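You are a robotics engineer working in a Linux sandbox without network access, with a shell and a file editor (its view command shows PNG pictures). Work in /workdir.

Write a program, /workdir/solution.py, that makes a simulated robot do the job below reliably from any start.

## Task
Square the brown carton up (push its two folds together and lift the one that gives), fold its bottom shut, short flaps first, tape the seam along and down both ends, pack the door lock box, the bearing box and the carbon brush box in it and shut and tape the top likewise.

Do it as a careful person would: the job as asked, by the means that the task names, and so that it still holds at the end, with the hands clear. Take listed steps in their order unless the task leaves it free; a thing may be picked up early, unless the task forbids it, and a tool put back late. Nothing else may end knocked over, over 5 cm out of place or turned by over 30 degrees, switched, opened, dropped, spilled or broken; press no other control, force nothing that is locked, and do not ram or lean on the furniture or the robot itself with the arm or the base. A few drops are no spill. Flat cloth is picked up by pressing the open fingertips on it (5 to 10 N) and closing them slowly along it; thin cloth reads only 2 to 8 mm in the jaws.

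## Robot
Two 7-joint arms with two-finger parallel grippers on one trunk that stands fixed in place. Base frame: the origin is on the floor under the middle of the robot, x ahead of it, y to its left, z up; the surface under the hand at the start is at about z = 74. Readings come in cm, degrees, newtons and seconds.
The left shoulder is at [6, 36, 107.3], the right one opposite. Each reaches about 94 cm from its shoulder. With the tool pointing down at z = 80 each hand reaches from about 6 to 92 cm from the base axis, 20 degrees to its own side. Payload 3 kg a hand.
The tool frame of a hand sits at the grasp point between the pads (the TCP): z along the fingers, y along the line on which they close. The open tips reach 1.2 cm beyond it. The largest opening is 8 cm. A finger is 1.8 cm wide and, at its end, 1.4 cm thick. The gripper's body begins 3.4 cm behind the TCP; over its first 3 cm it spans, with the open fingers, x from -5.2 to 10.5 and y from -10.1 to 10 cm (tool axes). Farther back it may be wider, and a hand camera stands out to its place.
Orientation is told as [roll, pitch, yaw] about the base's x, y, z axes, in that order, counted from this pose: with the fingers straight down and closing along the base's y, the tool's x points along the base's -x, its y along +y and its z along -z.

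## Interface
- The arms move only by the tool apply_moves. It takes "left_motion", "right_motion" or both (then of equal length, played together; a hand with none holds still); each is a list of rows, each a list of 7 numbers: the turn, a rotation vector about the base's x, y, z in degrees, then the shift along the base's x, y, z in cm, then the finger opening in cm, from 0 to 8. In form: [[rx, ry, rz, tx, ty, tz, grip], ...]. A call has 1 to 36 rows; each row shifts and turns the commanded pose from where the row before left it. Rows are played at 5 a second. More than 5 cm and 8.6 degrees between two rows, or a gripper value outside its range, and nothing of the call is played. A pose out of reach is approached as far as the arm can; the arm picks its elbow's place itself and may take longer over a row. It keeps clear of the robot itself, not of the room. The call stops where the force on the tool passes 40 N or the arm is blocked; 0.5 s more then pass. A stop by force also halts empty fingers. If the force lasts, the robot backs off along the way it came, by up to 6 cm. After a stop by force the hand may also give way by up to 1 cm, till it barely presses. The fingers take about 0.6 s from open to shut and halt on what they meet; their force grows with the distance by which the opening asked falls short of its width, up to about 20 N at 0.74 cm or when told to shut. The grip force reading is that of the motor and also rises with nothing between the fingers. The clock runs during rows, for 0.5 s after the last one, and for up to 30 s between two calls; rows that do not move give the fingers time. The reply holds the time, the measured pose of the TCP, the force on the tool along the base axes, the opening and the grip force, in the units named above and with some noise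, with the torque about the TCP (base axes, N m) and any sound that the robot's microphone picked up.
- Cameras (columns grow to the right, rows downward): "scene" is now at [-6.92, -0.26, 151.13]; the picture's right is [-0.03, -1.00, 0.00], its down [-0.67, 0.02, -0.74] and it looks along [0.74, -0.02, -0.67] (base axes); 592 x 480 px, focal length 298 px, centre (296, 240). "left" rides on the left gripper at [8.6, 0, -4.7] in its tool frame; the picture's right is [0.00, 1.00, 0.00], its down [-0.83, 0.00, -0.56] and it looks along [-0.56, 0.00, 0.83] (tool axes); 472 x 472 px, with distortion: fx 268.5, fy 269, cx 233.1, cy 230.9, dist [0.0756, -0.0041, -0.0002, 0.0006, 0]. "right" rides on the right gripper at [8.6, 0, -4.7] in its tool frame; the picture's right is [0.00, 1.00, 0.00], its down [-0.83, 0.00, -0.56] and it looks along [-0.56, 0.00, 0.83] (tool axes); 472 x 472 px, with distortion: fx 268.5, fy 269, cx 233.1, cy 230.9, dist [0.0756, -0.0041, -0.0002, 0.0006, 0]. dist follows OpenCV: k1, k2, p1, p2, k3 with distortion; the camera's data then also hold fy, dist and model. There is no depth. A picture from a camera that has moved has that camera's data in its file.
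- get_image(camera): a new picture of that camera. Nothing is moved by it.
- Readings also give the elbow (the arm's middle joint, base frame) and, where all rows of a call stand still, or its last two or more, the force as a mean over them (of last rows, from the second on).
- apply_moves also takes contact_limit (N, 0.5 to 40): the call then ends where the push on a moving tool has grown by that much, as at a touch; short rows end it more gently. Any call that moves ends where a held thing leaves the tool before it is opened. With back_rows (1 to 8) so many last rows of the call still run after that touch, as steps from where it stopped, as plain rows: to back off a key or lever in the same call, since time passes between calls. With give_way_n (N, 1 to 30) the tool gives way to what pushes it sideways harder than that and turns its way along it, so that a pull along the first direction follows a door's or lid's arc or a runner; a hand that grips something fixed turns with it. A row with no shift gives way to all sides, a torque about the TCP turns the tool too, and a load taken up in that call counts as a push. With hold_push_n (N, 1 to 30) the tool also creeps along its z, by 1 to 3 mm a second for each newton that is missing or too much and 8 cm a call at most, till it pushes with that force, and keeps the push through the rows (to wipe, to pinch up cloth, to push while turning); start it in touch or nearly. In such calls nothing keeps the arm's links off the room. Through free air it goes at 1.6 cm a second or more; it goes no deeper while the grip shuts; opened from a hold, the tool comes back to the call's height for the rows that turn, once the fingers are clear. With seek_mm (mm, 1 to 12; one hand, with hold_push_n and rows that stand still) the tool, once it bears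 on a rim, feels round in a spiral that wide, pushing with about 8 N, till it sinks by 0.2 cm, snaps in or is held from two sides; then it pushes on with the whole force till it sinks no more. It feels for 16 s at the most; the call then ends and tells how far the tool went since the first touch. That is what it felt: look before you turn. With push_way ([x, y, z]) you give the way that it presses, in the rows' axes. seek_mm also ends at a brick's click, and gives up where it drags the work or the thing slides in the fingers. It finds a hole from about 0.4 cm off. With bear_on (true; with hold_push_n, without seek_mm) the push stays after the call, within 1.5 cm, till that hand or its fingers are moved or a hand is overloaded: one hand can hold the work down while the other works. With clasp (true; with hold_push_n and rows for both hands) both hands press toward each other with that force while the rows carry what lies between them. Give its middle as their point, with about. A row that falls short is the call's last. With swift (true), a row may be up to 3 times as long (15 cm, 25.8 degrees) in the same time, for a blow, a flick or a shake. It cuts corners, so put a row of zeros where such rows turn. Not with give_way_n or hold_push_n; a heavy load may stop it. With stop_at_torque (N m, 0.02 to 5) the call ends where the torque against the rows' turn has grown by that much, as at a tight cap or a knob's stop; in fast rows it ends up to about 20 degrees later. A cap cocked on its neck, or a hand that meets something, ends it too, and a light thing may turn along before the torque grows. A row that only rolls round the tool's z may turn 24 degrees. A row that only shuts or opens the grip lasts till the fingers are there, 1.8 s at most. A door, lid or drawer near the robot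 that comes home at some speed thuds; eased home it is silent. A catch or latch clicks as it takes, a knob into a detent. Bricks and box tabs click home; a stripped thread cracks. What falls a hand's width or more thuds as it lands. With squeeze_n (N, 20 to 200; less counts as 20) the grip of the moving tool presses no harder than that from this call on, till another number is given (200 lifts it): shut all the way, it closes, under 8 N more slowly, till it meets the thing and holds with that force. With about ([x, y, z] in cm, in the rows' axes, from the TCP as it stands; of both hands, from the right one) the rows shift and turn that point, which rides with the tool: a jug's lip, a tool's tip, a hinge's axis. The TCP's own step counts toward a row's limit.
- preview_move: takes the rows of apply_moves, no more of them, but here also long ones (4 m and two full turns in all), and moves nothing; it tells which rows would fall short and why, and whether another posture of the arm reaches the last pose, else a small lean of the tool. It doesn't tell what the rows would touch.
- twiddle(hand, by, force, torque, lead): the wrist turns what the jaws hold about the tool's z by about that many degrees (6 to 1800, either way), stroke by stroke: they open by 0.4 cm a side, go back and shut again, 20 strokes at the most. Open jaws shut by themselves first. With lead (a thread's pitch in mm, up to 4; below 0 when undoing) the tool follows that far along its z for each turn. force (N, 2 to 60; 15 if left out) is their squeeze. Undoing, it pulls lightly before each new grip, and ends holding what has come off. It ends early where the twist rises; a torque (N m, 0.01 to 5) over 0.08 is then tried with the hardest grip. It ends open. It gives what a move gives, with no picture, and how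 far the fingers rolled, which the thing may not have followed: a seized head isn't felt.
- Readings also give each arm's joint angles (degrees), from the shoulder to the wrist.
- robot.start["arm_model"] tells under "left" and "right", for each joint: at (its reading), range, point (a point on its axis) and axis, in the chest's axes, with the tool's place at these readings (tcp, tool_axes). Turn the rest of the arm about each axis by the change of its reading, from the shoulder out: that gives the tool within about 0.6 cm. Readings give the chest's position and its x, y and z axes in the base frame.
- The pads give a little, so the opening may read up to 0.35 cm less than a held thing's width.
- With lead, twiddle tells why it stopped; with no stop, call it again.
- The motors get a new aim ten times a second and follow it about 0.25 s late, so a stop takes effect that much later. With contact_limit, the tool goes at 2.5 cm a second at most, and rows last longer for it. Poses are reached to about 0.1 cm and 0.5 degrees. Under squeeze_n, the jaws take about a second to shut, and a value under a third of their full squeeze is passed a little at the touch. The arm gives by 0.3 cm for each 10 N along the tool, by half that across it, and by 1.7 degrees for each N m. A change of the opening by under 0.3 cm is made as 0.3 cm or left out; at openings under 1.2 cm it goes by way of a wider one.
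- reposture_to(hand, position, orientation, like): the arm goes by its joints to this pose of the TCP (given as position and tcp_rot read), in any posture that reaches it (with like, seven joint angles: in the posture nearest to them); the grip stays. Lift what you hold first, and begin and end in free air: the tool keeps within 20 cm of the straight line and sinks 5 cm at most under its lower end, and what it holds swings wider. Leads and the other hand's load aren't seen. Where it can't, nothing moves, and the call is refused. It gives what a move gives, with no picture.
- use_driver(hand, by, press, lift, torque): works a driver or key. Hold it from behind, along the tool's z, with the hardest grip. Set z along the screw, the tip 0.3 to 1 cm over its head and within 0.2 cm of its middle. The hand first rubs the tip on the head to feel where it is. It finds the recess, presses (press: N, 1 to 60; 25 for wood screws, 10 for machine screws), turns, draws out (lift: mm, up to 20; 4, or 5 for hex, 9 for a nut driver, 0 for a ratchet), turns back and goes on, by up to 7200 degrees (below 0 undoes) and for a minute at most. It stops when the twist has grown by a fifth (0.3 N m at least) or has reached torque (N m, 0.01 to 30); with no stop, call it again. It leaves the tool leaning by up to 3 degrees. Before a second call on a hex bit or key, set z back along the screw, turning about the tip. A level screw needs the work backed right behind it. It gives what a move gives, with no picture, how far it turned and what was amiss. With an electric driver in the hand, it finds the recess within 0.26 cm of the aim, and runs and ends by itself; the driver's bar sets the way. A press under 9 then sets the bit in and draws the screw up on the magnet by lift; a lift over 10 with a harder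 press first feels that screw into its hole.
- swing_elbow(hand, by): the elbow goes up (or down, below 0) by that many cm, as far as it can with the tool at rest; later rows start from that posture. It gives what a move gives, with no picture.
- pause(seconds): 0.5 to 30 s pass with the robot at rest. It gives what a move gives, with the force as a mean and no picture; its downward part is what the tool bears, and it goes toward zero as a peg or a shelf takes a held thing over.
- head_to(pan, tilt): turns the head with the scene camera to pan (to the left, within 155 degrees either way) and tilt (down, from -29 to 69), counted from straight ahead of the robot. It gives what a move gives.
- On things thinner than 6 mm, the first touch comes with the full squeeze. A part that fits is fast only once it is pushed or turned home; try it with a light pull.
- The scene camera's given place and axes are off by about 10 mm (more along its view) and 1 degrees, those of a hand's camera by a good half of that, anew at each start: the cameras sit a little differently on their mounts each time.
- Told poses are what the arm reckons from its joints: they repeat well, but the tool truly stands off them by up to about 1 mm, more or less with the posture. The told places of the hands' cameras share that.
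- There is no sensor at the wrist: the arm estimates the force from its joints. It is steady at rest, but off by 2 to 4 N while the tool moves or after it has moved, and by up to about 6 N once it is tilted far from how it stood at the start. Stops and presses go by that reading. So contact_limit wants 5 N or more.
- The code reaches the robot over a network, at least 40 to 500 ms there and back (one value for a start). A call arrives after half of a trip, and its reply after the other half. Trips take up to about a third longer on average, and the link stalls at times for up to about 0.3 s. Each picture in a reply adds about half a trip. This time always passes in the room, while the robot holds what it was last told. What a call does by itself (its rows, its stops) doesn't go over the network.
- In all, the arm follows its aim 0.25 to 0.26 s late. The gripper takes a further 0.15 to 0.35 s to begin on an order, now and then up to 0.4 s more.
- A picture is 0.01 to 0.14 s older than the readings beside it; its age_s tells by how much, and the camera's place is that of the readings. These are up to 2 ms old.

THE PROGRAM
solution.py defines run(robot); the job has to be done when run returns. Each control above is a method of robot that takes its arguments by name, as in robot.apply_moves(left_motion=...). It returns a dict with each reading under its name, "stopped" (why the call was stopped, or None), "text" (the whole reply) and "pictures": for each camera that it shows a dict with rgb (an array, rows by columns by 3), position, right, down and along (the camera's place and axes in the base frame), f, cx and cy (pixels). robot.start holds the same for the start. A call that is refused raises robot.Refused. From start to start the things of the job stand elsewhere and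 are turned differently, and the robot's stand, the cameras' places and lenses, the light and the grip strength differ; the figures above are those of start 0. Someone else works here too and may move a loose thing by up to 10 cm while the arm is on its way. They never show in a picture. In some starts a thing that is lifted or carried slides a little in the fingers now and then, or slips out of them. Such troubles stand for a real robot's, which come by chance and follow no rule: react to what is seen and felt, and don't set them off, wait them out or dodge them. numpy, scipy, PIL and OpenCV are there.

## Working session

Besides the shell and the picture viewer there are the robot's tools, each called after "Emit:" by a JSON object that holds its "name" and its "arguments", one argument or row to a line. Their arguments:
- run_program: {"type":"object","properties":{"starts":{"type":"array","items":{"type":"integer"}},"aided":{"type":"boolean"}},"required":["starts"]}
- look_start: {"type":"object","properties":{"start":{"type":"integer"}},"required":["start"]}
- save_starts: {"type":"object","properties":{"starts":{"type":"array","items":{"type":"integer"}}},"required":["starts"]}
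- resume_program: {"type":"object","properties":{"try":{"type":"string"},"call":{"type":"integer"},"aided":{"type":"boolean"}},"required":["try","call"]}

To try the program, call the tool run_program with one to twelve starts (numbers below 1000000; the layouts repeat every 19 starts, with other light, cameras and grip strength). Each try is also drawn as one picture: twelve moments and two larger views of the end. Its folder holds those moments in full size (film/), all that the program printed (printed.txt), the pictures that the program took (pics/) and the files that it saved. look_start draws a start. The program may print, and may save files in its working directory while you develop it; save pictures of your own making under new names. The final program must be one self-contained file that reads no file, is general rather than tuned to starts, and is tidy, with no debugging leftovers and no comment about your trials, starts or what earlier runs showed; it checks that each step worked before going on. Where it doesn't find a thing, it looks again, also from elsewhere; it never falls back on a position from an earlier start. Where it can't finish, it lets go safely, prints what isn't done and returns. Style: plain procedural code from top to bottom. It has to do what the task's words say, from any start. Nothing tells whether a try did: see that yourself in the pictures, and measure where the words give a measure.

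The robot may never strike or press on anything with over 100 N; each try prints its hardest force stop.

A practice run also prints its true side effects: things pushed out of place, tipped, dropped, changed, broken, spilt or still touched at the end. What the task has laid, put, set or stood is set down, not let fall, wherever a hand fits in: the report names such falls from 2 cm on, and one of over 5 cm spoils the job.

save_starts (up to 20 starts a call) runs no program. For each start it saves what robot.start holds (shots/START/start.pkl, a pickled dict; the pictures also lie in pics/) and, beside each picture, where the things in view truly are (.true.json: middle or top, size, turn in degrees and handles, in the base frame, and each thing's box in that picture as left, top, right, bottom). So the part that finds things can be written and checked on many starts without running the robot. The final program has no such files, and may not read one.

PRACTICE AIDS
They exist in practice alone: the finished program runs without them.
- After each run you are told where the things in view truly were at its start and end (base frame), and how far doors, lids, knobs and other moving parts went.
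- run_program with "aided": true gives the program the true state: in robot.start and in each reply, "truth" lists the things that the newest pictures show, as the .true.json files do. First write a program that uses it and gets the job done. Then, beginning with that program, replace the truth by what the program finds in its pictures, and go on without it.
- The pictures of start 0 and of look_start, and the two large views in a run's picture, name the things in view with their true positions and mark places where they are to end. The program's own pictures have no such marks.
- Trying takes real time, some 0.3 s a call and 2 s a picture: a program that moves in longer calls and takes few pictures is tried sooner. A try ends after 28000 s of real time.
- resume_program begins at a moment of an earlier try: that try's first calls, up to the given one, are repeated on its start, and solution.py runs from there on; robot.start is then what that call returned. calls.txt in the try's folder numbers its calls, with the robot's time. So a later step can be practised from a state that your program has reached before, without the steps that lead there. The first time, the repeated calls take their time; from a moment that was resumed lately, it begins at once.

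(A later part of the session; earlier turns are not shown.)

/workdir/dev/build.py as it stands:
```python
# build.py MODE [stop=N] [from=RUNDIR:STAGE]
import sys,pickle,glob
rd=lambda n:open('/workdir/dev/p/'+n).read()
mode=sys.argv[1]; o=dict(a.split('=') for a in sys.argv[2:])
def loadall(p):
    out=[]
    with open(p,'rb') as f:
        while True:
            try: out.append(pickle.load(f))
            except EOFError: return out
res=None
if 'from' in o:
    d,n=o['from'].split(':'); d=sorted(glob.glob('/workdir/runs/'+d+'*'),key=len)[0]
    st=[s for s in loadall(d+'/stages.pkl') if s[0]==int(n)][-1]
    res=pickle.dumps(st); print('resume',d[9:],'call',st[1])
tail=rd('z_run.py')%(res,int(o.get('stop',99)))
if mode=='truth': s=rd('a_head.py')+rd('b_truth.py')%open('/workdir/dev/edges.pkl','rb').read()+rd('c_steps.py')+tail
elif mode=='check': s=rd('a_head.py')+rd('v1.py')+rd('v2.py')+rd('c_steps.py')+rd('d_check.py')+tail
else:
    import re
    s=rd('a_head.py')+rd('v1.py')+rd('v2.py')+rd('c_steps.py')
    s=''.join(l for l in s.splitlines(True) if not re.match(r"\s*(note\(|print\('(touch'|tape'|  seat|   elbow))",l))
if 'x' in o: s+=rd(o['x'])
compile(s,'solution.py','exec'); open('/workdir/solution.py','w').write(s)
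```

Emit:
{"name": "run_program", "arguments": {
  "starts": [196,215,197,198,199,200,201,202],
  "aided": true
}}

```text
start 196: the program ran to its end; ended at 858 s after 370 calls; force stops 0; side effects: none; picture: runs/104_start196/film.png
truly, at the start (base frame, cm): door lock box middle [70.8, 2.7, 76.0], turned -47.0 degrees; brown carton inside top [74.2, -22.9, 81.3], turned -103.0 degrees; bearing box middle [84.4, -1.2, 75.0], turned -13.0 degrees; carbon brush box middle [73.6, 17.4, 75.3], turned -16.0 degrees; brown carton back bottom flap middle [66.9, -35.6, 75.1], turned to 0.0 degrees (shut 90.0, open 0.0); brown carton right bottom flap middle [66.6, -38.6, 74.4], turned to -0.0 degrees (shut 90.0, open 0.0); brown carton front bottom flap middle [70.1, -22.0, 74.2], turned to 0.0 degrees (shut 90.0, open 0.0); brown carton left bottom flap middle [71.1, -19.1, 74.8], turned to 0.0 degrees (shut 90.0, open 0.0); brown carton back wall middle [75.3, -37.5, 75.1], turned to 178.0 degrees (shut 90.0, open 0.0); brown carton left wall middle [79.2, -21.0, 74.8], turned to 2.0 degrees (shut 90.0, open 0.0)
truly, at the end (base frame, cm): brown carton middle [71.3, 1.3, 79.2], turned -1.0 degrees
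truly, parts that move: brown carton back bottom flap turns from 90 (shut) to 0 (open) degrees: 0 at the start, 0 to 90.3 on the way, 90.1 at the end; brown carton right bottom flap turns from 90 (shut) to 0 (open) degrees: -0 at the start, -0 to 166.6 on the way, 89.7 at the end; brown carton front bottom flap turns from 90 (shut) to 0 (open) degrees: 0 at the start, 0 to 90.3 on the way, 90.1 at the end; brown carton left bottom flap turns from 90 (shut) to 0 (open) degrees: 0 at the start, 0 to 167.8 on the way, 89.7 at the end; brown carton back wall turns from 90 (shut) to 0 (open) degrees: 178 at the start, 45 to 178 on the way, 92.1 at the end; brown carton left wall turns from 90 (shut) to 0 (open) degrees: 2 at the start, 2 to 135 on the way, 87.9 at the end; brown carton left top flap turns from 90 (shut) to 0 (open) degrees: 0 at the start, -99 to 165.5 on the way, 90 at the end; brown carton back top flap turns from 90 (shut) to 0 (open) degrees: 0 at the start, -101.6 to 90.3 on the way, 90.2 at the end
ALL DONE 857.9

start 215: the program ran to its end; ended at 981 s after 393 calls; force stops 0; side effects: none; picture: runs/104_start215/film.png
truly, at the start (base frame, cm): door lock box middle [70.8, 2.7, 76.0], turned -47.0 degrees; brown carton inside top [74.2, -22.9, 81.3], turned -103.0 degrees; bearing box middle [84.4, -1.2, 75.0], turned -13.0 degrees; carbon brush box middle [73.6, 17.5, 75.3], turned -16.0 degrees; brown carton back bottom flap middle [66.9, -35.6, 75.1], turned to 0.0 degrees (shut 90.0, open 0.0); brown carton back wall middle [75.4, -37.5, 75.1], turned to 178.0 degrees (shut 90.0, open 0.0); brown carton front bottom flap middle [70.1, -21.9, 74.2], turned to 0.0 degrees (shut 90.0, open 0.0); brown carton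 left bottom flap middle [71.2, -19.1, 74.8], turned to 0.0 degrees (shut 90.0, open 0.0); brown carton left wall middle [79.2, -20.9, 74.8], turned to 2.0 degrees (shut 90.0, open 0.0); brown carton back top flap middle [83.8, -39.4, 75.1], turned to 0.0 degrees (shut 90.0, open 0.0); brown carton front top flap middle [86.9, -25.8, 74.2], turned to 0.0 degrees (shut 90.0, open 0.0); brown carton left top flap middle [87.2, -22.8, 74.8], turned to 0.0 degrees (shut 90.0, open 0.0)
truly, at the end (base frame, cm): brown carton middle [71.1, 1.5, 79.2], turned 0.0 degrees
truly, parts that move: brown carton back bottom flap turns from 90 (shut) to 0 (open) degrees: 0 at the start, 0 to 90.3 on the way, 90 at the end; brown carton back wall turns from 90 (shut) to 0 (open) degrees: 178 at the start, 45 to 178 on the way, 91.6 at the end; brown carton front bottom flap turns from 90 (shut) to 0 (open) degrees: 0 at the start, 0 to 90.3 on the way, 90 at the end; brown carton left bottom flap turns from 90 (shut) to 0 (open) degrees: 0 at the start, 0 to 164.6 on the way, 89.7 at the end; brown carton left wall turns from 90 (shut) to 0 (open) degrees: 2 at the start, 2 to 135 on the way, 88.4 at the end; brown carton back top flap turns from 90 (shut) to 0 (open) degrees: 0 at the start, -99.3 to 90.3 on the way, 90.1 at the end; brown carton front top flap turns from 90 (shut) to 0 (open) degrees: 0 at the start, -96.8 to 90.3 on the way, 90.3 at the end; brown carton left top flap turns from 90 (shut) to 0 (open) degrees: 0 at the start, -99.4 to 166 on the way, 90 at the end
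the bearing box slipped from the fingers
ALL DONE 980.4

start 197: the program ran to its end; ended at 771 s after 360 calls; force stops 0; side effects: none; picture: runs/104_start197/film.png
truly, at the start (base frame, cm): brown carton middle [66.0, -12.8, 74.2], turned -80.0 degrees; door lock box middle [64.7, 18.5, 76.0], turned 158.0 degrees; brown carton inside top [61.6, -13.6, 81.3], turned -80.0 degrees; bearing box middle [83.3, 24.3, 75.0], turned -155.0 degrees; carbon brush box middle [83.4, 8.0, 75.3], turned 49.0 degrees; brown carton back bottom flap middle [59.9, -28.1, 75.1], turned to 0.0 degrees (shut 90.0, open 0.0); brown carton back wall middle [68.4, -26.6, 75.1], turned to 178.0 degrees (shut 90.0, open 0.0); brown carton front bottom flap middle [57.5, -14.3, 74.2], turned to 0.0 degrees (shut 90.0, open 0.0); brown carton left bottom flap middle [57.4, -11.3, 74.8], turned to 0.0 degrees (shut 90.0, open 0.0); brown carton back top flap middle [76.9, -25.1, 75.1], turned to 0.0 degrees (shut 90.0, open 0.0); brown carton left wall middle [65.5, -9.8, 74.8], turned to 2.0 degrees (shut 90.0, open 0.0); brown carton front top flap middle [74.5, -11.3, 74.2], turned to 0.0 degrees (shut 90.0, open 0.0); brown carton left top flap middle [73.6, -8.4, 74.8], turned to 0.0 degrees (shut 90.0, open 0.0); red tape gun middle [81.4, -55.6, 76.9], turned 23.0 degrees
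truly, at the end (base frame, cm): brown carton middle [64.1, 1.3, 79.2], turned -1.0 degrees
truly, parts that move: brown carton back bottom flap turns from 90 (shut) to 0 (open) degrees: 0 at the start, 0 to 90.3 on the way, 90 at the end; brown carton back wall turns from 90 (shut) to 0 (open) degrees: 178 at the start, 45 to 178 on the way, 91.6 at the end; brown carton front bottom flap turns from 90 (shut) to 0 (open) degrees: 0 at the start, 0 to 90.3 on the way, 90.1 at the end; brown carton left bottom flap turns from 90 (shut) to 0 (open) degrees: 0 at the start, 0 to 167.7 on the way, 89.7 at the end; brown carton back top flap turns from 90 (shut) to 0 (open) degrees: 0 at the start, -96.9 to 90.4 on the way, 90.2 at the end; brown carton left wall turns from 90 (shut) to 0 (open) degrees: 2 at the start, 2 to 135 on the way, 88.4 at the end; brown carton front top flap turns from 90 (shut) to 0 (open) degrees: 0 at the start, -98.9 to 90.4 on the way, 90.3 at the end; brown carton left top flap turns from 90 (shut) to 0 (open) degrees: 0 at the start, -99.3 to 165.8 on the way, 90 at the end
the door lock box slipped from the fingers
ALL DONE 771.1

start 198: the program ran to its end; ended at 747 s after 340 calls; force stops 0; side effects: none; picture: runs/104_start198/film.png
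truly, at the start (base frame, cm): brown carton middle [64.2, -8.7, 74.2], turned -100.0 degrees; door lock box middle [59.4, 23.7, 76.0], turned -119.0 degrees; brown carton inside top [59.8, -7.9, 81.3], turned -100.0 degrees; bearing box middle [82.6, 18.4, 75.0], turned 117.0 degrees; carbon brush box middle [72.6, 14.9, 75.3], turned 25.0 degrees; brown carton back bottom flap middle [53.3, -21.0, 75.1], turned to 0.0 degrees (shut 90.0, open 0.0); brown carton back wall middle [61.8, -22.4, 75.1], turned to 178.0 degrees (shut 90.0, open 0.0); brown carton front bottom flap middle [55.7, -7.2, 74.2], turned to 0.0 degrees (shut 90.0, open 0.0); brown carton left bottom flap middle [56.6, -4.3, 74.8], turned to 0.0 degrees (shut 90.0, open 0.0); brown carton left wall middle [64.7, -5.7, 74.8], turned to 2.0 degrees (shut 90.0, open 0.0); brown carton back top flap middle [70.3, -23.9, 75.1], turned to 0.0 degrees (shut 90.0, open 0.0); brown carton front top flap middle [72.7, -10.1, 74.2], turned to 0.0 degrees (shut 90.0, open 0.0); brown carton left top flap middle [72.8, -7.1, 74.8], turned to 0.0 degrees (shut 90.0, open 0.0)
truly, at the end (base frame, cm): brown carton middle [63.9, 1.1, 79.2], turned 0.0 degrees
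truly, parts that move: brown carton back bottom flap turns from 90 (shut) to 0 (open) degrees: 0 at the start, 0 to 90.4 on the way, 90.1 at the end; brown carton back wall turns from 90 (shut) to 0 (open) degrees: 178 at the start, 45 to 178 on the way, 91.4 at the end; brown carton front bottom flap turns from 90 (shut) to 0 (open) degrees: 0 at the start, -0.2 to 90.3 on the way, 90.1 at the end; brown carton left bottom flap turns from 90 (shut) to 0 (open) degrees: 0 at the start, 0 to 167.1 on the way, 89.7 at the end; brown carton left wall turns from 90 (shut) to 0 (open) degrees: 2 at the start, 2 to 135 on the way, 88.6 at the end; brown carton back top flap turns from 90 (shut) to 0 (open) degrees: 0 at the start, -100.2 to 90.4 on the way, 90.2 at the end; brown carton front top flap turns from 90 (shut) to 0 (open) degrees: 0 at the start, -97 to 90.4 on the way, 90.3 at the end; brown carton left top flap turns from 90 (shut) to 0 (open) degrees: 0 at the start, -102.8 to 164.7 on the way, 90 at the end
ALL DONE 747.3

start 199: the program ran to its end; ended at 813 s after 356 calls; force stops 0; side effects: none; picture: runs/104_start199/film.png
truly, at the start (base frame, cm): brown carton middle [68.9, -8.9, 74.2], turned -98.0 degrees; door lock box middle [67.8, 23.6, 76.0], turned 27.0 degrees; brown carton inside top [64.5, -8.3, 81.3], turned -98.0 degrees; bearing box middle [79.7, 5.8, 75.0], turned 174.0 degrees; carbon brush box middle [67.4, 11.9, 75.3], turned -132.0 degrees; brown carton back bottom flap middle [58.5, -21.6, 75.1], turned to 0.0 degrees (shut 90.0, open 0.0); brown carton back wall middle [67.1, -22.7, 75.1], turned to 178.0 degrees (shut 90.0, open 0.0); brown carton front bottom flap middle [60.4, -7.7, 74.2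], turned to 0.0 degrees (shut 90.0, open 0.0); brown carton back top flap middle [75.6, -23.9, 75.1], turned to 0.0 degrees (shut 90.0, open 0.0); brown carton left bottom flap middle [61.2, -4.8, 74.8], turned to 0.0 degrees (shut 90.0, open 0.0); brown carton left wall middle [69.3, -5.9, 74.8], turned to 2.0 degrees (shut 90.0, open 0.0); brown carton front top flap middle [77.5, -10.0, 74.2], turned to 0.0 degrees (shut 90.0, open 0.0); brown carton left top flap middle [77.5, -7.0, 74.8], turned to 0.0 degrees (shut 90.0, open 0.0)
truly, at the end (base frame, cm): brown carton middle [63.6, 1.2, 79.2], turned 0.0 degrees
truly, parts that move: brown carton back bottom flap turns from 90 (shut) to 0 (open) degrees: 0 at the start, 0 to 90.3 on the way, 90.1 at the end; brown carton back wall turns from 90 (shut) to 0 (open) degrees: 178 at the start, 45 to 178 on the way, 92.1 at the end; brown carton front bottom flap turns from 90 (shut) to 0 (open) degrees: 0 at the start, -0.2 to 90.3 on the way, 90.1 at the end; brown carton back top flap turns from 90 (shut) to 0 (open) degrees: 0 at the start, -99.8 to 90.3 on the way, 90.2 at the end; brown carton left bottom flap turns from 90 (shut) to 0 (open) degrees: 0 at the start, 0 to 167.3 on the way, 89.7 at the end; brown carton left wall turns from 90 (shut) to 0 (open) degrees: 2 at the start, 2 to 135 on the way, 87.9 at the end; brown carton front top flap turns from 90 (shut) to 0 (open) degrees: 0 at the start, -99.3 to 90.3 on the way, 90.3 at the end; brown carton left top flap turns from 90 (shut) to 0 (open) degrees: 0 at the start, -98.7 to 167.1 on the way, 90 at the end
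ALL DONE 812.8

start 200: the program ran to its end; ended at 815 s after 348 calls; force stops 0; side effects: none; picture: runs/104_start200/film.png
truly, at the start (base frame, cm): brown carton middle [71.9, -15.2, 74.2], turned -78.0 degrees; door lock box middle [76.0, 19.3, 76.0], turned -92.0 degrees; brown carton inside top [67.5, -16.1, 81.3], turned -78.0 degrees; bearing box middle [75.4, 6.1, 75.0], turned 15.0 degrees; carbon brush box middle [86.0, 3.8, 75.3], turned 80.0 degrees; brown carton back bottom flap middle [66.3, -30.7, 75.1], turned to 0.0 degrees (shut 90.0, open 0.0); brown carton front bottom flap middle [63.4, -17.0, 74.2], turned to 0.0 degrees (shut 90.0, open 0.0); brown carton left bottom flap middle [63.2, -13.9, 74.8], turned to 0.0 degrees (shut 90.0, open 0.0); brown carton back wall middle [74.7, -28.9, 75.1], turned to 178.0 degrees (shut 90.0, open 0.0); brown carton left wall middle [71.3, -12.3, 74.8], turned to 2.0 degrees (shut 90.0, open 0.0); brown carton back top flap middle [83.2, -27.1, 75.1], turned to 0.0 degrees (shut 90.0, open 0.0); brown carton left top flap middle [79.4, -10.6, 74.8], turned to 0.0 degrees (shut 90.0, open 0.0); brown carton front top flap middle [80.3, -13.4, 74.2], turned to 0.0 degrees (shut 90.0, open 0.0)
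truly, at the end (base frame, cm): brown carton middle [64.1, 1.5, 79.2], turned 0.0 degrees
truly, parts that move: brown carton back bottom flap turns from 90 (shut) to 0 (open) degrees: 0 at the start, 0 to 90.3 on the way, 90 at the end; brown carton front bottom flap turns from 90 (shut) to 0 (open) degrees: 0 at the start, -0.1 to 90.3 on the way, 90 at the end; brown carton left bottom flap turns from 90 (shut) to 0 (open) degrees: 0 at the start, 0 to 166.6 on the way, 89.7 at the end; brown carton back wall turns from 90 (shut) to 0 (open) degrees: 178 at the start, 45 to 178 on the way, 92 at the end; brown carton left wall turns from 90 (shut) to 0 (open) degrees: 2 at the start, 2 to 135 on the way, 88 at the end; brown carton back top flap turns from 90 (shut) to 0 (open) degrees: 0 at the start, -98.7 to 90.3 on the way, 90.2 at the end; brown carton left top flap turns from 90 (shut) to 0 (open) degrees: 0 at the start, -98.1 to 166.6 on the way, 90 at the end; brown carton front top flap turns from 90 (shut) to 0 (open) degrees: 0 at the start, -98.3 to 90.4 on the way, 90.3 at the end
ALL DONE 815.2

start 201: the program ran to its end; ended at 818 s after 334 calls; force stops 0; side effects: none; picture: runs/104_start201/film.png
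truly, at the start (base frame, cm): brown carton middle [67.9, -20.1, 74.2], turned -48.0 degrees; door lock box middle [59.2, 9.3, 76.0], turned -82.0 degrees; brown carton inside top [64.6, -23.1, 81.3], turned -48.0 degrees; bearing box middle [76.4, 11.0, 75.0], turned 64.0 degrees; carbon brush box middle [65.0, 22.1, 75.3], turned -9.0 degrees; brown carton left bottom flap middle [59.8, -23.4, 74.8], turned to 0.0 degrees (shut 90.0, open 0.0); brown carton front bottom flap middle [61.6, -25.9, 74.2], turned to 0.0 degrees (shut 90.0, open 0.0); brown carton left wall middle [65.9, -17.9, 74.8], turned to 2.0 degrees (shut 90.0, open 0.0); brown carton back bottom flap middle [71.0, -36.2, 75.1], turned to 0.0 degrees (shut 90.0, open 0.0); brown carton left top flap middle [72.0, -12.3, 74.8], turned to 0.0 degrees (shut 90.0, open 0.0); brown carton front top flap middle [74.3, -14.3, 74.2], turned to 0.0 degrees (shut 90.0, open 0.0); brown carton back wall middle [77.4, -30.4, 75.1], turned to 178.0 degrees (shut 90.0, open 0.0); brown carton back top flap middle [83.7, -24.6, 75.1], turned to 0.0 degrees (shut 90.0, open 0.0)
truly, at the end (base frame, cm): brown carton middle [64.2, -2.2, 79.2], turned -1.0 degrees; brown carton back top flap middle [64.5, -13.0, 84.3], turned to 90.1 degrees (shut 90.0, open 0.0)
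truly, parts that move: brown carton left bottom flap turns from 90 (shut) to 0 (open) degrees: 0 at the start, 0 to 166 on the way, 89.7 at the end; brown carton front bottom flap turns from 90 (shut) to 0 (open) degrees: 0 at the start, -0.1 to 90.2 on the way, 90 at the end; brown carton left wall turns from 90 (shut) to 0 (open) degrees: 2 at the start, 2 to 135 on the way, 87.7 at the end; brown carton back bottom flap turns from 90 (shut) to 0 (open) degrees: 0 at the start, 0 to 90.3 on the way, 90 at the end; brown carton left top flap turns from 90 (shut) to 0 (open) degrees: 0 at the start, -98.9 to 166.4 on the way, 90 at the end; brown carton front top flap turns from 90 (shut) to 0 (open) degrees: 0 at the start, -96.9 to 90.4 on the way, 90.3 at the end; brown carton back wall turns from 90 (shut) to 0 (open) degrees: 178 at the start, 45 to 178 on the way, 92.3 at the end; brown carton back top flap turns from 90 (shut) to 0 (open) degrees: 0 at the start, -99.8 to 90.3 on the way, 90.1 at the end
ALL DONE 818.2

start 202: the program ran to its end; ended at 800 s after 359 calls; force stops 0; side effects: none; picture: runs/104_start202/film.png
truly, at the start (base frame, cm): brown carton middle [70.3, -5.8, 74.2], turned -105.0 degrees; door lock box middle [78.6, 14.2, 76.0], turned -178.0 degrees; brown carton inside top [65.9, -4.6, 81.3], turned -105.0 degrees; bearing box middle [71.2, 21.2, 75.0], turned -96.0 degrees; carbon brush box middle [71.3, 34.7, 75.3], turned 18.0 degrees; brown carton back wall middle [66.6, -19.3, 75.1], turned to 178.0 degrees (shut 90.0, open 0.0); brown carton back top flap middle [75.0, -21.5, 75.1], turned to 0.0 degrees (shut 90.0, open 0.0); brown carton back bottom flap middle [58.3, -17.0, 75.1], turned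 to 0.0 degrees (shut 90.0, open 0.0); brown carton front top flap middle [78.6, -8.0, 74.2], turned to 0.0 degrees (shut 90.0, open 0.0); brown carton front bottom flap middle [61.9, -3.5, 74.2], turned to 0.0 degrees (shut 90.0, open 0.0); brown carton left wall middle [71.0, -2.8, 74.8], turned to 2.0 degrees (shut 90.0, open 0.0); brown carton left top flap middle [79.0, -5.0, 74.8], turned to 0.0 degrees (shut 90.0, open 0.0); brown carton left bottom flap middle [63.1, -0.7, 74.8], turned to 0.0 degrees (shut 90.0, open 0.0); red tape gun middle [72.9, -44.6, 76.9], turned 10.0 degrees
truly, at the end (base frame, cm): brown carton middle [64.2, 3.9, 79.2], turned -1.0 degrees; red tape gun middle [72.8, -44.8, 76.9], turned 10.0 degrees
truly, parts that move: brown carton back wall turns from 90 (shut) to 0 (open) degrees: 178 at the start, 45 to 178 on the way, 91.8 at the end; brown carton back top flap turns from 90 (shut) to 0 (open) degrees: 0 at the start, -100.5 to 90.3 on the way, 90.2 at the end; brown carton back bottom flap turns from 90 (shut) to 0 (open) degrees: 0 at the start, 0 to 90.4 on the way, 90 at the end; brown carton front top flap turns from 90 (shut) to 0 (open) degrees: 0 at the start, -98.1 to 90.4 on the way, 90.3 at the end; brown carton front bottom flap turns from 90 (shut) to 0 (open) degrees: 0 at the start, -0.3 to 90.3 on the way, 90 at the end; brown carton left wall turns from 90 (shut) to 0 (open) degrees: 2 at the start, 2 to 135 on the way, 88.2 at the end; brown carton left top flap turns from 90 (shut) to 0 (open) degrees: 0 at the start, -100.7 to 166.4 on the way, 90 at the end; brown carton left bottom flap turns from 90 (shut) to 0 (open) degrees: 0 at the start, 0 to 165.9 on the way, 89.7 at the end
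the bearing box slid in the fingers
the bearing box slipped from the fingers
the tape gun slid in the fingers
ALL DONE 799.8
```

```bash
cd /workdir/runs; grep -h "^far wall\|^touch\|^tape \[" 104_start196/debug.txt 104_start215/debug.txt | cut -c1-200; grep -h "fell\|passed its\|blocked" 104_start*/debug.txt | cut -c1-200; grep -h -B3 -A6 "tape gun slid" 104_start202/debug.txt | cut -c1-170; cd ../dev; python ends.py ../runs/104_start*
```

```text
far wall t333 | l [65.2, -6.7, 92.9] F[-3, -1, 19] w6.91 q[33, 32, 4, 102, -67, 26, 92] | r [84.7, -5.5, 106.1] F[8, 0, -5] w2.23 q[-5, 63, 33, 48, 53, 67, 73] rip
touch 1.0934670290027242
tape [65. 66. 63. 60. 63. 62. 59. 58. 59. 59. 54. 54. 54.]
far wall t763 | l [64.6, -6.0, 86.0] F[-3, -2, 18] w6.91 q[50, 40, -18, 102, -64, 14, 98] | r [83.8, -5.2, 99.4] F[8, 1, -5] w2.23 q[0, 62, 19, 54, 68, 68, 63] rip
touch 1.0234670290027168
tape [67. 64. 67. 67. 62. 59. 60. 61. 61. 59. 66. 60. 60.]
far wall t412 | l [65.5, -5.9, 92.8] F[-2, 1, 19] w6.88 q[52, 33, -20, 105, -51, 16, 83] | r [84.8, -5.4, 106.2] F[5, -2, -3] w2.24 q[-4, 62, 29, 49, 57, 67, 72] rip
touch 1.053467029002718
tape [61. 66. 60. 61. 64. 60. 62. 57. 57. 54. 56. 56. 58.]
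far wall t874 | l [64.8, -5.9, 85.9] F[-1, 1, 20] w6.91 q[61, 43, -30, 104, -47, 9, 89] | r [84.2, -4.8, 99.3] F[5, -1, -3] w2.24 q[1, 65, 19, 49, 66, 70, 66] rip
touch 0.3534670290027293
tape [66. 66. 66. 68. 67. 57. 59. 62. 60. 59. 63. 59. 57.]
      c309 pause t689.6 | l [57.6, -3.2, 85.9] F[-1, 5, 22] w6.86 | r [69.7, -47.0, 75.9] F[1, 0, -2] w2.2  
      c311 apply t691.5 | l [57.6, -3.2, 85.9] F[-1, 4, 22] w6.86 | r [69.7, -47.1, 80.4] F[0, -2, -6] w2.16  
  seat tape gun 0.751 0.453
the tape gun slid in the fingers
      c313 apply t693.3 | l [57.6, -3.2, 86.2] F[0, 2, 8] w6.98 | r [69.8, -47.2, 79.6] F[1, -1, -1] w2.16  stopped in row 5 (right hand): the force on the tool changed b
      c314 apply t696.1 | l [57.6, -3.2, 86.2] F[0, 3, 7] w6.98 | r [69.6, -47.0, 91.6] F[-1, 1, -1] w4.96  
      c315 apply t698.2 | l [57.6, -3.2, 86.2] F[0, 3, 8] w6.98 | r [66.4, -44.4, 104.5] F[1, 1, 0] w7.96  
  see fit_gun tape gun [ 69.5 -47.2] 10.2 share 0.82 [] moved [-0.2 -0.1] ERR [-0.05 -0.05] 0.2 
  see fit_gun tape gun [ 59.2 -49. ] 189.7 share 0.64 [] moved [-10.5  -1.9] ERR [-10.36  -1.84] -0.3 
  see fit_gun tape gun [ 69.3 -47.3] 10.4 share 0.75 [] moved [-0.3 -0.2] ERR [-0.19 -0.13] 0.4 
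```

View /tmp/e.png

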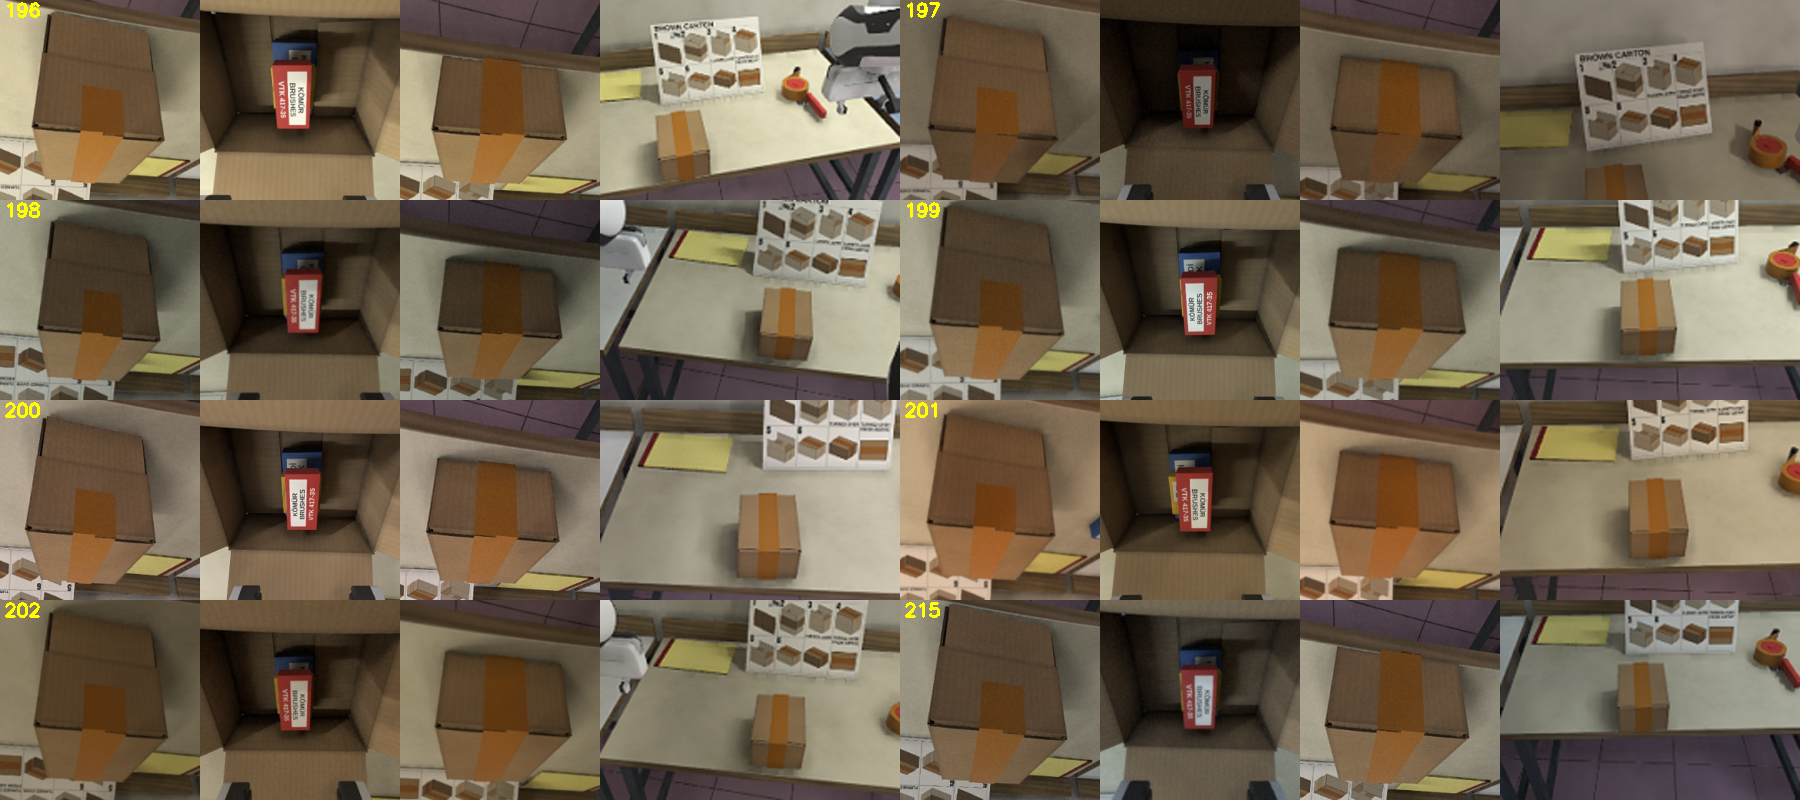

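```bash
cd /workdir/dev && python build.py final && cp /workdir/solution.py final_105.py && cp -r p p_ctx9 && wc -l /workdir/solution.py && awk 'length>130' /workdir/solution.py | wc -l && grep -n "print(\|open(\|truth\|note(\|debug\|imwrite\|pickle" /workdir/solution.py; python -m py_compile /workdir/solution.py && echo ok
```

```text
1439 /workdir/solution.py
0
141:def footprint(site, size):
266:            print(trouble)
275:        print(trouble)
704:        print('the %s slid in the fingers' % name)
707:        print('the %s slipped from the fingers' % name)
766:        corners = footprint((goal[0], site[1]), size)
812:    print('the %s slipped from the fingers' % name)
819:    corners = footprint(site, size)
832:                corners = footprint(site, size)
1220:            print(trouble)
1304:            print(trouble)
1323:        print(trouble)
1363:            print(trouble)
1436:            print('Stopped: %s. Not done: %s.' % (trouble, ', '.join(name for name, _, _ in STEPS[number:])))
ok
```

```bash
sed -n 1,420p /workdir/solution.py
```

```text
"""Square up a flat carton, tape its bottom, pack three boxes in it and tape its top.

Lengths are in cm and angles in degrees. A pose is (position, rotation matrix, finger opening).
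A site is (position on the floor, yaw): a frame with x away from the robot and y to its left.
"""
import cv2
import numpy as np
from scipy.ndimage import map_coordinates
from scipy.optimize import least_squares
from scipy.spatial.transform import Rotation

X, Y, Z = np.eye(3)
BASE = (np.zeros(3), 0.0)
SIDE = {'left': 1, 'right': -1}
TABLE = 74.0
SAFE = 108.0                                # tool height that clears the carton with its flaps up
REACH = 78.5                                # level distance from a shoulder for an upright tool
WRIST = 22.0                                # from the grasp point back to the wrist
CAMERA = np.array([8.6, 0.0, -4.7])         # hand camera in the tool frame
FINGER_ROW = 305                            # picture row below which the fingers hide things

LONG, SHORT = 10.15, 7.2                    # from the carton's middle to its end and side walls
BOARD, WALL, FLAP = 0.35, 10.1, 7.1         # board thickness, wall height, flap length
BOTTOM_RIM, TOP_RIM = 91.2, 84.25           # height of the long flaps' hinges, bottom up and top up
FLARE = -50.0                               # lean of the top flaps once they are bent out of the way
FLARED = (25.3, 31.2)                       # the carton's size along x and y with those flaps out
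ALONG, ACROSS = np.eye(3), np.array([Y, -X, Z]).T   # the carton with its length along x and along y
BOXES = {'door lock box': (9.2, 5.2, 4.0), 'bearing box': (5.2, 5.2, 2.0), 'carbon brush box': (7.5, 4.0, 2.6)}
HUB = (7.15, 2.7, 79.2)                     # top of the tape roll's hub on the gun's site
ROLLER = np.array([-17.9, -3.5, -1.0])      # the held gun's roller in the tool frame
MID_YAW = 33.0                              # tool yaw in the middle of the wrist's range
GUN_LEAN = 12.0                             # lean of the hand at which the gun's handle rests against it

# Each thing's tint against the table's, and how far it may stray sideways from that.
COLOURS = {'carton': ((0.165, 0.18), 0.4), 'tape gun': ((0.9, -0.02), 0.22), 'door lock box': ((-0.25, -0.42), 0.45),
           'bearing box': ((0.14, 0.85), 0.17), 'carbon brush box': ((0.7, -0.02), 0.22), 'tape': ((0.42, 0.7), 0.25)}

state = {}


class Trouble(Exception):
    """A step did not work."""


class Slipped(Trouble):
    """A held thing left the fingers."""


# ---------------------------------------------------------------- geometry

def cos(angle):
    return np.cos(np.radians(angle))


def sin(angle):
    return np.sin(np.radians(angle))


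def unit(vector):
    return np.asarray(vector, float) / np.linalg.norm(vector)


def turn_about(axis, angle):
    return Rotation.from_rotvec(unit(axis) * angle, degrees=True).as_matrix()


def rotz(angle):
    return np.array([[cos(angle), -sin(angle), 0], [sin(angle), cos(angle), 0], [0, 0, 1]])


def wrap(angle, period=360):
    return (angle + period / 2) % period - period / 2


def axes(z, x):
    """Tool rotation with the fingers along z and the camera's side toward x."""
    z = unit(z)
    x = unit(x - z * (np.asarray(x) @ z))
    return np.column_stack([x, np.cross(z, x), z])


def upright(yaw=0.0, lean=0.0):
    """Fingers down, the camera's side at the back, leaning forward by lean."""
    return rotz(yaw) @ axes([sin(lean), 0, -cos(lean)], -X)


def yaw_of(rotation):
    """A tool's yaw, counted within the range that the wrist turns through."""
    return wrap(np.degrees(np.arctan2(-rotation[0, 1], rotation[1, 1])) - MID_YAW) + MID_YAW


def pose(point, rotation, opening, part=(0, 0, 0)):
    """The pose that brings a part of the tool to a point."""
    return np.asarray(point, float) - rotation @ np.asarray(part, float), rotation, opening


def raised(target, by):
    return target[0] + Z * by, target[1], target[2]


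def opened(target, opening):
    return target[0], target[1], opening


def site_at(x, y, yaw):
    return np.array([x, y, 0.0]), float(yaw)


def point_on(site, point):
    return site[0] + np.asarray(point, float) @ rotz(site[1]).T


def pose_on(site, target):
    return point_on(site, target[0]), rotz(site[1]) @ target[1], target[2]


def between(site, goal, share):
    return site[0] + (goal[0] - site[0]) * share, site[1] + (goal[1] - site[1]) * share


def apart(site, other):
    return np.linalg.norm((site[0] - other[0])[:2])


def stretch(hand, point):
    """Level distance of a point from a hand's shoulder."""
    return np.hypot(point[0] - 6, point[1] - 36 * SIDE[hand])


def bearing(hand, point):
    """Heading of a point from a hand's shoulder."""
    return np.degrees(np.arctan2(point[1] - 36 * SIDE[hand], point[0] - 6))


def gap_to(points, site, size):
    """Least level distance of points from a rectangle, below 0 inside it."""
    over = np.abs((np.atleast_2d(points) - site[0]) @ rotz(site[1]))[:, :2] - np.array(size[:2]) / 2
    return (np.linalg.norm(np.maximum(over, 0), axis=1) + np.minimum(over.max(axis=1), 0)).min()


def footprint(site, size):
    steps = np.linspace(-0.5, 0.5, 5)
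    return point_on(site, [[a * size[0], b * size[1], 0] for a in steps for b in steps])


# ---------------------------------------------------------------- moving

def measured(hand):
    reply = state['reply']
    rotation = Rotation.from_euler('xyz', reply[hand + '_tcp_rot'], degrees=True).as_matrix() @ upright()
    return np.array(reply[hand + '_position'], float), rotation, state[hand][2]


def width(hand):
    return state['reply'][hand + '_gripper_width']


def wait(seconds):
    state['reply'] = state['robot'].pause(seconds=seconds)


def go(left=None, right=None, site=BASE, step=3.5, turn=7.5, **options):
    """Move through lists of poses given on a site. Tells whether a touch ended the move early."""
    paths = {hand: [state[hand]] + [pose_on(site, p) for p in path]
             for hand, path in (('left', left), ('right', right)) if path}
    rows = {hand: [] for hand in paths}
    for i in range(1, len(left or right) + 1):
        legs = {hand: (Rotation.from_matrix(path[i][1] @ path[i - 1][1].T).as_rotvec(degrees=True),
                       path[i][0] - path[i - 1][0], path[i][2]) for hand, path in paths.items()}
        count = max(1, *(int(np.ceil(max(np.linalg.norm(spin) / turn, np.linalg.norm(shift) / step) - 1e-6))
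                         for spin, shift, _ in legs.values()))
        for hand, (spin, shift, opening) in legs.items():
            rows[hand] += [[*map(float, spin / count), *map(float, shift / count), float(opening)]] * count
    stopped, state['heard'] = None, ''
    for first in range(0, max(map(len, rows.values())), 36):
        motions = {hand + '_motion': hand_rows[first:first + 36] for hand, hand_rows in rows.items()}
        state['reply'] = state['robot'].apply_moves(**motions, **options)
        state['heard'] += str(state['reply'].get('heard') or '')
        stopped = state['reply']['stopped']
        if stopped:
            break
    missed = 0
    for hand, path in paths.items():
        state[hand] = path[-1]
        missed = max(missed, np.linalg.norm(measured(hand)[0] - path[-1][0]))
    if stopped or missed > 2.5 or 'hold_push_n' in options:
        for hand in SIDE if stopped else paths:
            state[hand] = measured(hand)
    if stopped and 'left the tool' in stopped:
        raise Slipped('a held thing slipped from the fingers')
    if stopped and 'as much as was asked' not in stopped:
        raise Trouble(stopped)
    if not stopped and missed > 2.5 and 'hold_push_n' not in options:
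        raise Trouble('a hand fell %.0f cm short of its aim' % missed)
    return bool(stopped)


def go_both(pairs, site, **options):
    return go([pair[0] for pair in pairs], [pair[1] for pair in pairs], site, **options)


def at_height(hand, target, height):
    """A pose raised to a height at least, and drawn toward the shoulder if the arm is too short for that."""
    point, rotation, opening = raised(target, max(0, height - target[0][2]))
    wrist = point - WRIST * rotation[:, 2]
    beyond = stretch(hand, wrist) - np.interp(wrist[2], [120, 130, 140], [REACH + 0.5, REACH - 2.5, REACH - 7])
    return point - max(0, beyond) * rotz(bearing(hand, wrist)) @ X, rotation, opening


def travel(left=None, right=None, site=BASE, height=SAFE):
    """Bring hands that are in free air to poses: up to a clear height, across and down."""
    paths = {}
    for hand, target in (('left', left), ('right', right)):
        if target:
            start = state[hand] = measured(hand)
            target = pose_on(site, target)
            high, yaws = at_height(hand, start, height), (yaw_of(start[1]), yaw_of(target[1]))
            unwound = pose(high[0], upright(np.mean(yaws)), high[2]) if np.ptp(yaws) > 170 else high
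            paths[hand] = [high, at_height(hand, unwound, height), at_height(hand, target, height), target]
    go(**paths, step=4.5)


def elbows_up(*hands, allowed=60):
    """Keep the arms in the posture that leaves their wrists the most room."""
    for hand in hands:
        position, orientation, joints = (list(state['reply'][hand + key]) for key in ('_position', '_tcp_rot', '_joint angles'))
        if abs(joints[2]) > allowed:
            posture = [wrap(joints[0] + joints[2]), -10, 0, 120, 0, 60, joints[6]]
            try:
                state['reply'] = state['robot'].reposture_to(hand=hand, position=position, orientation=orientation, like=posture)
            except state['robot'].Refused:
                state['reply'] = state['robot'].swing_elbow(hand=hand, by=25)
            state[hand] = measured(hand)


def rest_pose(hand):
    return pose([44, 40 * SIDE[hand] - 5, SAFE], upright(), 8)


def grip(hand, opening, squeeze=200):
    go(**{hand: [opened(state[hand], opening)] * 3}, squeeze_n=squeeze)


def set_down(hand, target):
    """Lower a held thing until it bears on something or the hand is at a pose, and let it go."""
    go(**{hand: [target]}, step=0.4, contact_limit=8 if hand == 'left' else 12)
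    let_go(hand)


def let_go(hand, rise=12):
    free = opened(state[hand], min(8, max(5, width(hand) + 1.8)))
    go(**{hand: [free] * 4 + [raised(free, rise)]}, step=2.5)


def back_off():
    """After a trouble: set down what is held and draw both hands back and up."""
    for hand in SIDE:
        try:
            point, rotation, opening = state[hand] = measured(hand)
            if opening == 0 and width(hand) > 0.15:
                set_down(hand, raised(state[hand], TABLE + 1.7 - point[2] if width(hand) > 1.5 else 0))
            elif point[2] < SAFE - 8:
                clear = pose(point - 4 * rotation[:, 2] + Z, rotation, opening)
                go(**{hand: [clear, raised(clear, 8)]}, step=2)
        except Trouble as trouble:
            print(trouble)


def attempt(action, *arguments):
    """Tells whether an action went through. If not, the hands back off."""
    try:
        action(*arguments)
        return True
    except Trouble as trouble:
        print(trouble)
        back_off()
        return False


def gaze(target, heading, distance, lean=0.0, opening=8):
    """The pose from which a hand's camera has a target clear of the fingers in its picture."""
    rotation = upright(heading, lean)
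    return pose(target, rotation, opening, CAMERA + distance * np.array([-sin(24), 0, cos(24)]))


def gaze_from_shoulder(hand, target, distance, aside):
    """A gaze turned aside from the line from the shoulder, leaning forward as much as the reach asks."""
    views = [gaze(target, bearing(hand, target) + aside, distance, lean) for lean in range(0, 41, 5)]
    return next((view for view in views if stretch(hand, view[0] - WRIST * view[1][:, 2]) < REACH - 6), views[-1])


# ---------------------------------------------------------------- pictures

def picture(hand):
    """A new picture. Its tint, the logs of red over green and of green over blue, is blind to shadows."""
    view = dict(state['robot'].get_image(camera=hand)['pictures'][hand], hand=hand)
    logs = np.log(cv2.GaussianBlur(view['rgb'].astype(np.float32), (0, 0), 0.7) + 3)
    view['tint'] = logs[..., :2] - logs[..., 1:]
    return view


def camera(view):
    """The camera's place and axes, corrected for the way it sits on its mount."""
    told = np.column_stack([view['right'], view['down'], view['along']])
    mount = state['mount'][view['hand']]
    return view['position'] + told @ mount[:3], told @ Rotation.from_rotvec(mount[3:], degrees=True).as_matrix()


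def project(view, points):
    place, rotation = camera(view)
    local = (points - place) @ rotation
    x, y = np.moveaxis(np.clip(local[..., :2] / np.maximum(local[..., 2:], 0.1), -2, 2), -1, 0)
    k1, k2, p1, p2, k3 = view['dist']
    r2 = x * x + y * y
    gain = 1 + r2 * (k1 + r2 * (k2 + r2 * k3)) + 2 * (p1 * y + p2 * x)
    return np.stack([(x * gain + p2 * r2) * view['f'] + view['cx'], (y * gain + p1 * r2) * view['fy'] + view['cy']], -1)


def sample(image, pixels):
    """An image's values at pixels; NaN outside it and where the fingers are."""
    rows, columns = pixels[..., 1], pixels[..., 0]
    values = map_coordinates(image, [rows, columns], order=1, cval=np.nan)
    return np.where(rows < FINGER_ROW, values, np.nan)


def tint_at(view, points):
    return np.stack([sample(view['tint'][..., layer], project(view, points)) for layer in (0, 1)], -1)


def table_tint(views):
    """The tint of the bare table, which is paler than the carton that covers part of it."""
    points = np.array([[x, y, TABLE] for x in range(66, 89, 2) for y in range(-64, 23, 2)], float)
    tints = np.concatenate([tint_at(view, points) for view in views])
    tints = tints[np.isfinite(tints[:, 0])]
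    tint = np.percentile(tints, 25, axis=0)
    for _ in range(3):
        tint = np.median(tints[np.linalg.norm(tints - tint, axis=1) < 0.08], axis=0)
    return tint


def likeness(view, colour):
    """How far each pixel's tint has gone from the table's toward a colour, from 0 to 1."""
    (a, b), spread = COLOURS[colour]
    tint = view['tint'] - state['table tint'][view['hand']]
    along, across = tint @ [a, b] / (a * a + b * b), np.abs(tint @ [-b, a]) / (a * a + b * b)
    like = np.clip(along, 0, 1) * np.clip(3 - 2 * across / (spread * np.maximum(along, 1)), 0, 1)
    like = like.astype(np.float32)
    if colour == 'carton':
        return like
    # The other things are convex and bear white labels, which are filled in.
    blobs = cv2.morphologyEx((like > 0.5).astype(np.uint8), cv2.MORPH_CLOSE, np.ones((5, 5), np.uint8))
    filled = np.zeros(like.shape, np.float32)
    for contour in cv2.findContours(blobs, cv2.RETR_EXTERNAL, cv2.CHAIN_APPROX_SIMPLE)[0]:
        cv2.fillConvexPoly(filled, cv2.convexHull(contour), 1)
    return filled


# ---------------------------------------------------------------- shapes, as arrays of four-cornered faces

def block(low, high):
    corners = np.array([[x, y, z] for x in (low[0], high[0]) for y in (low[1], high[1]) for z in (low[2], high[2])], float)
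    return corners[[[0, 1, 3, 2], [4, 5, 7, 6], [0, 1, 5, 4], [2, 3, 7, 6], [0, 2, 6, 4], [1, 3, 7, 5]]]


def box_shape(size):
    return block([-size[0] / 2, -size[1] / 2, TABLE], [size[0] / 2, size[1] / 2, TABLE + size[2]])


def gun_shape(hub_up=True):
    """Its red parts: the handle and the hub of the roll. Upside down, its side plate hides much of both."""
    angles = np.linspace(0, 360, 19) if hub_up else np.linspace(25, 155, 9)
    rim = HUB + 3.6 * np.column_stack([cos(angles), sin(angles), 0 * angles])
    hub = [[HUB if hub_up else (rim[0] + rim[-1]) / 2, *rim[i:i + 3]] for i in range(0, len(rim) - 1, 2)]
    if hub_up:
        return np.concatenate([block([-11.5, -1.05, TABLE + 0.9], [1.1, 1.05, TABLE + 4.1]), hub])
    return np.concatenate([block([-11.5, -1.05, TABLE + 2], [-2.5, 1.05, TABLE + 3.2]), hub]) * [1, -1, 1]


def roll_shape(turn):
    """The gun's tape, from the roll to the roller, turned from standing on edge with the roller straight ahead."""
    rim = [[5.4 * cos(angle), 0, 5.4 * sin(angle)] for angle in np.linspace(70, 290, 7)] + [[13, 0, -1.2], [13, 0, 1.2]]
    left, right = (np.array(rim + rim[:2]) + Y * y for y in (2.4, -2.4))
    faces = np.array([[left[i], left[i + 1], right[i + 1], right[i]] for i in range(9)]
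                     + [[side[8], *side[i:i + 3]] for side in (left, right) for i in (0, 2, 4, 6)]) @ turn.T
    return faces + Z * (TABLE + 0.1 - faces[..., 2].min())


def flat_shape():
    return block([-12.1, -23.8, TABLE], [12.1, 9.8, TABLE + 0.8])


def carton_shape(rim, leans, turn, skew):
    """The squared carton, turned from having its length along x. Its upper flaps lean inward, short ones first."""
    faces = [[[a * LONG, b * SHORT, TABLE] for a, b in ((1, 1), (1, -1), (-1, -1), (-1, 1))]]
    walls = [(side, LONG, SHORT, rim - BOARD) for side in (X, -X)] + [(side, SHORT, LONG, rim) for side in (Y, -Y)]
    for (side, half, breadth, hinge), lean in zip(walls, leans):
        foot, knee, along = side * half + Z * TABLE, side * half + Z * hinge, np.cross(Z, side)
        tip, wide, narrow = knee + turn_about(along, -lean) @ Z * FLAP, along * breadth, along * (breadth - BOARD)
        faces.append([foot - wide, foot + wide, knee + wide, knee - wide])
        faces.append([knee - narrow, knee + narrow, tip + narrow, tip - narrow])
    faces = (np.array(faces) - Z * (rim - WALL / 2)) @ turn.T
    leaning = int(turn[2, 2] < 0.5)
    faces[..., leaning] += faces[..., leaning + 1] * sin(skew)
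    return faces + Z * (TABLE - faces[..., 2].min())


def edge_points(faces, count=10):
    shares = (np.arange(count)[:, None] + 0.5) / count
    return faces[:, :, None] + shares * (np.roll(faces, -1, axis=1) - faces)[:, :, None]


def cover(view, faces, zoom=1):
    """The pixels that faces hide."""
    mask = np.zeros(np.array(view['tint'].shape[:2]) * zoom, np.uint8)
    for face in project(view, np.concatenate([faces[:, :, None], edge_points(faces)], axis=2)):
        cv2.fillPoly(mask, [np.round(face.reshape(-1, 2) * zoom * 8).astype(np.int32)], 1, shift=3)
    return mask


def outline(view, faces):
```

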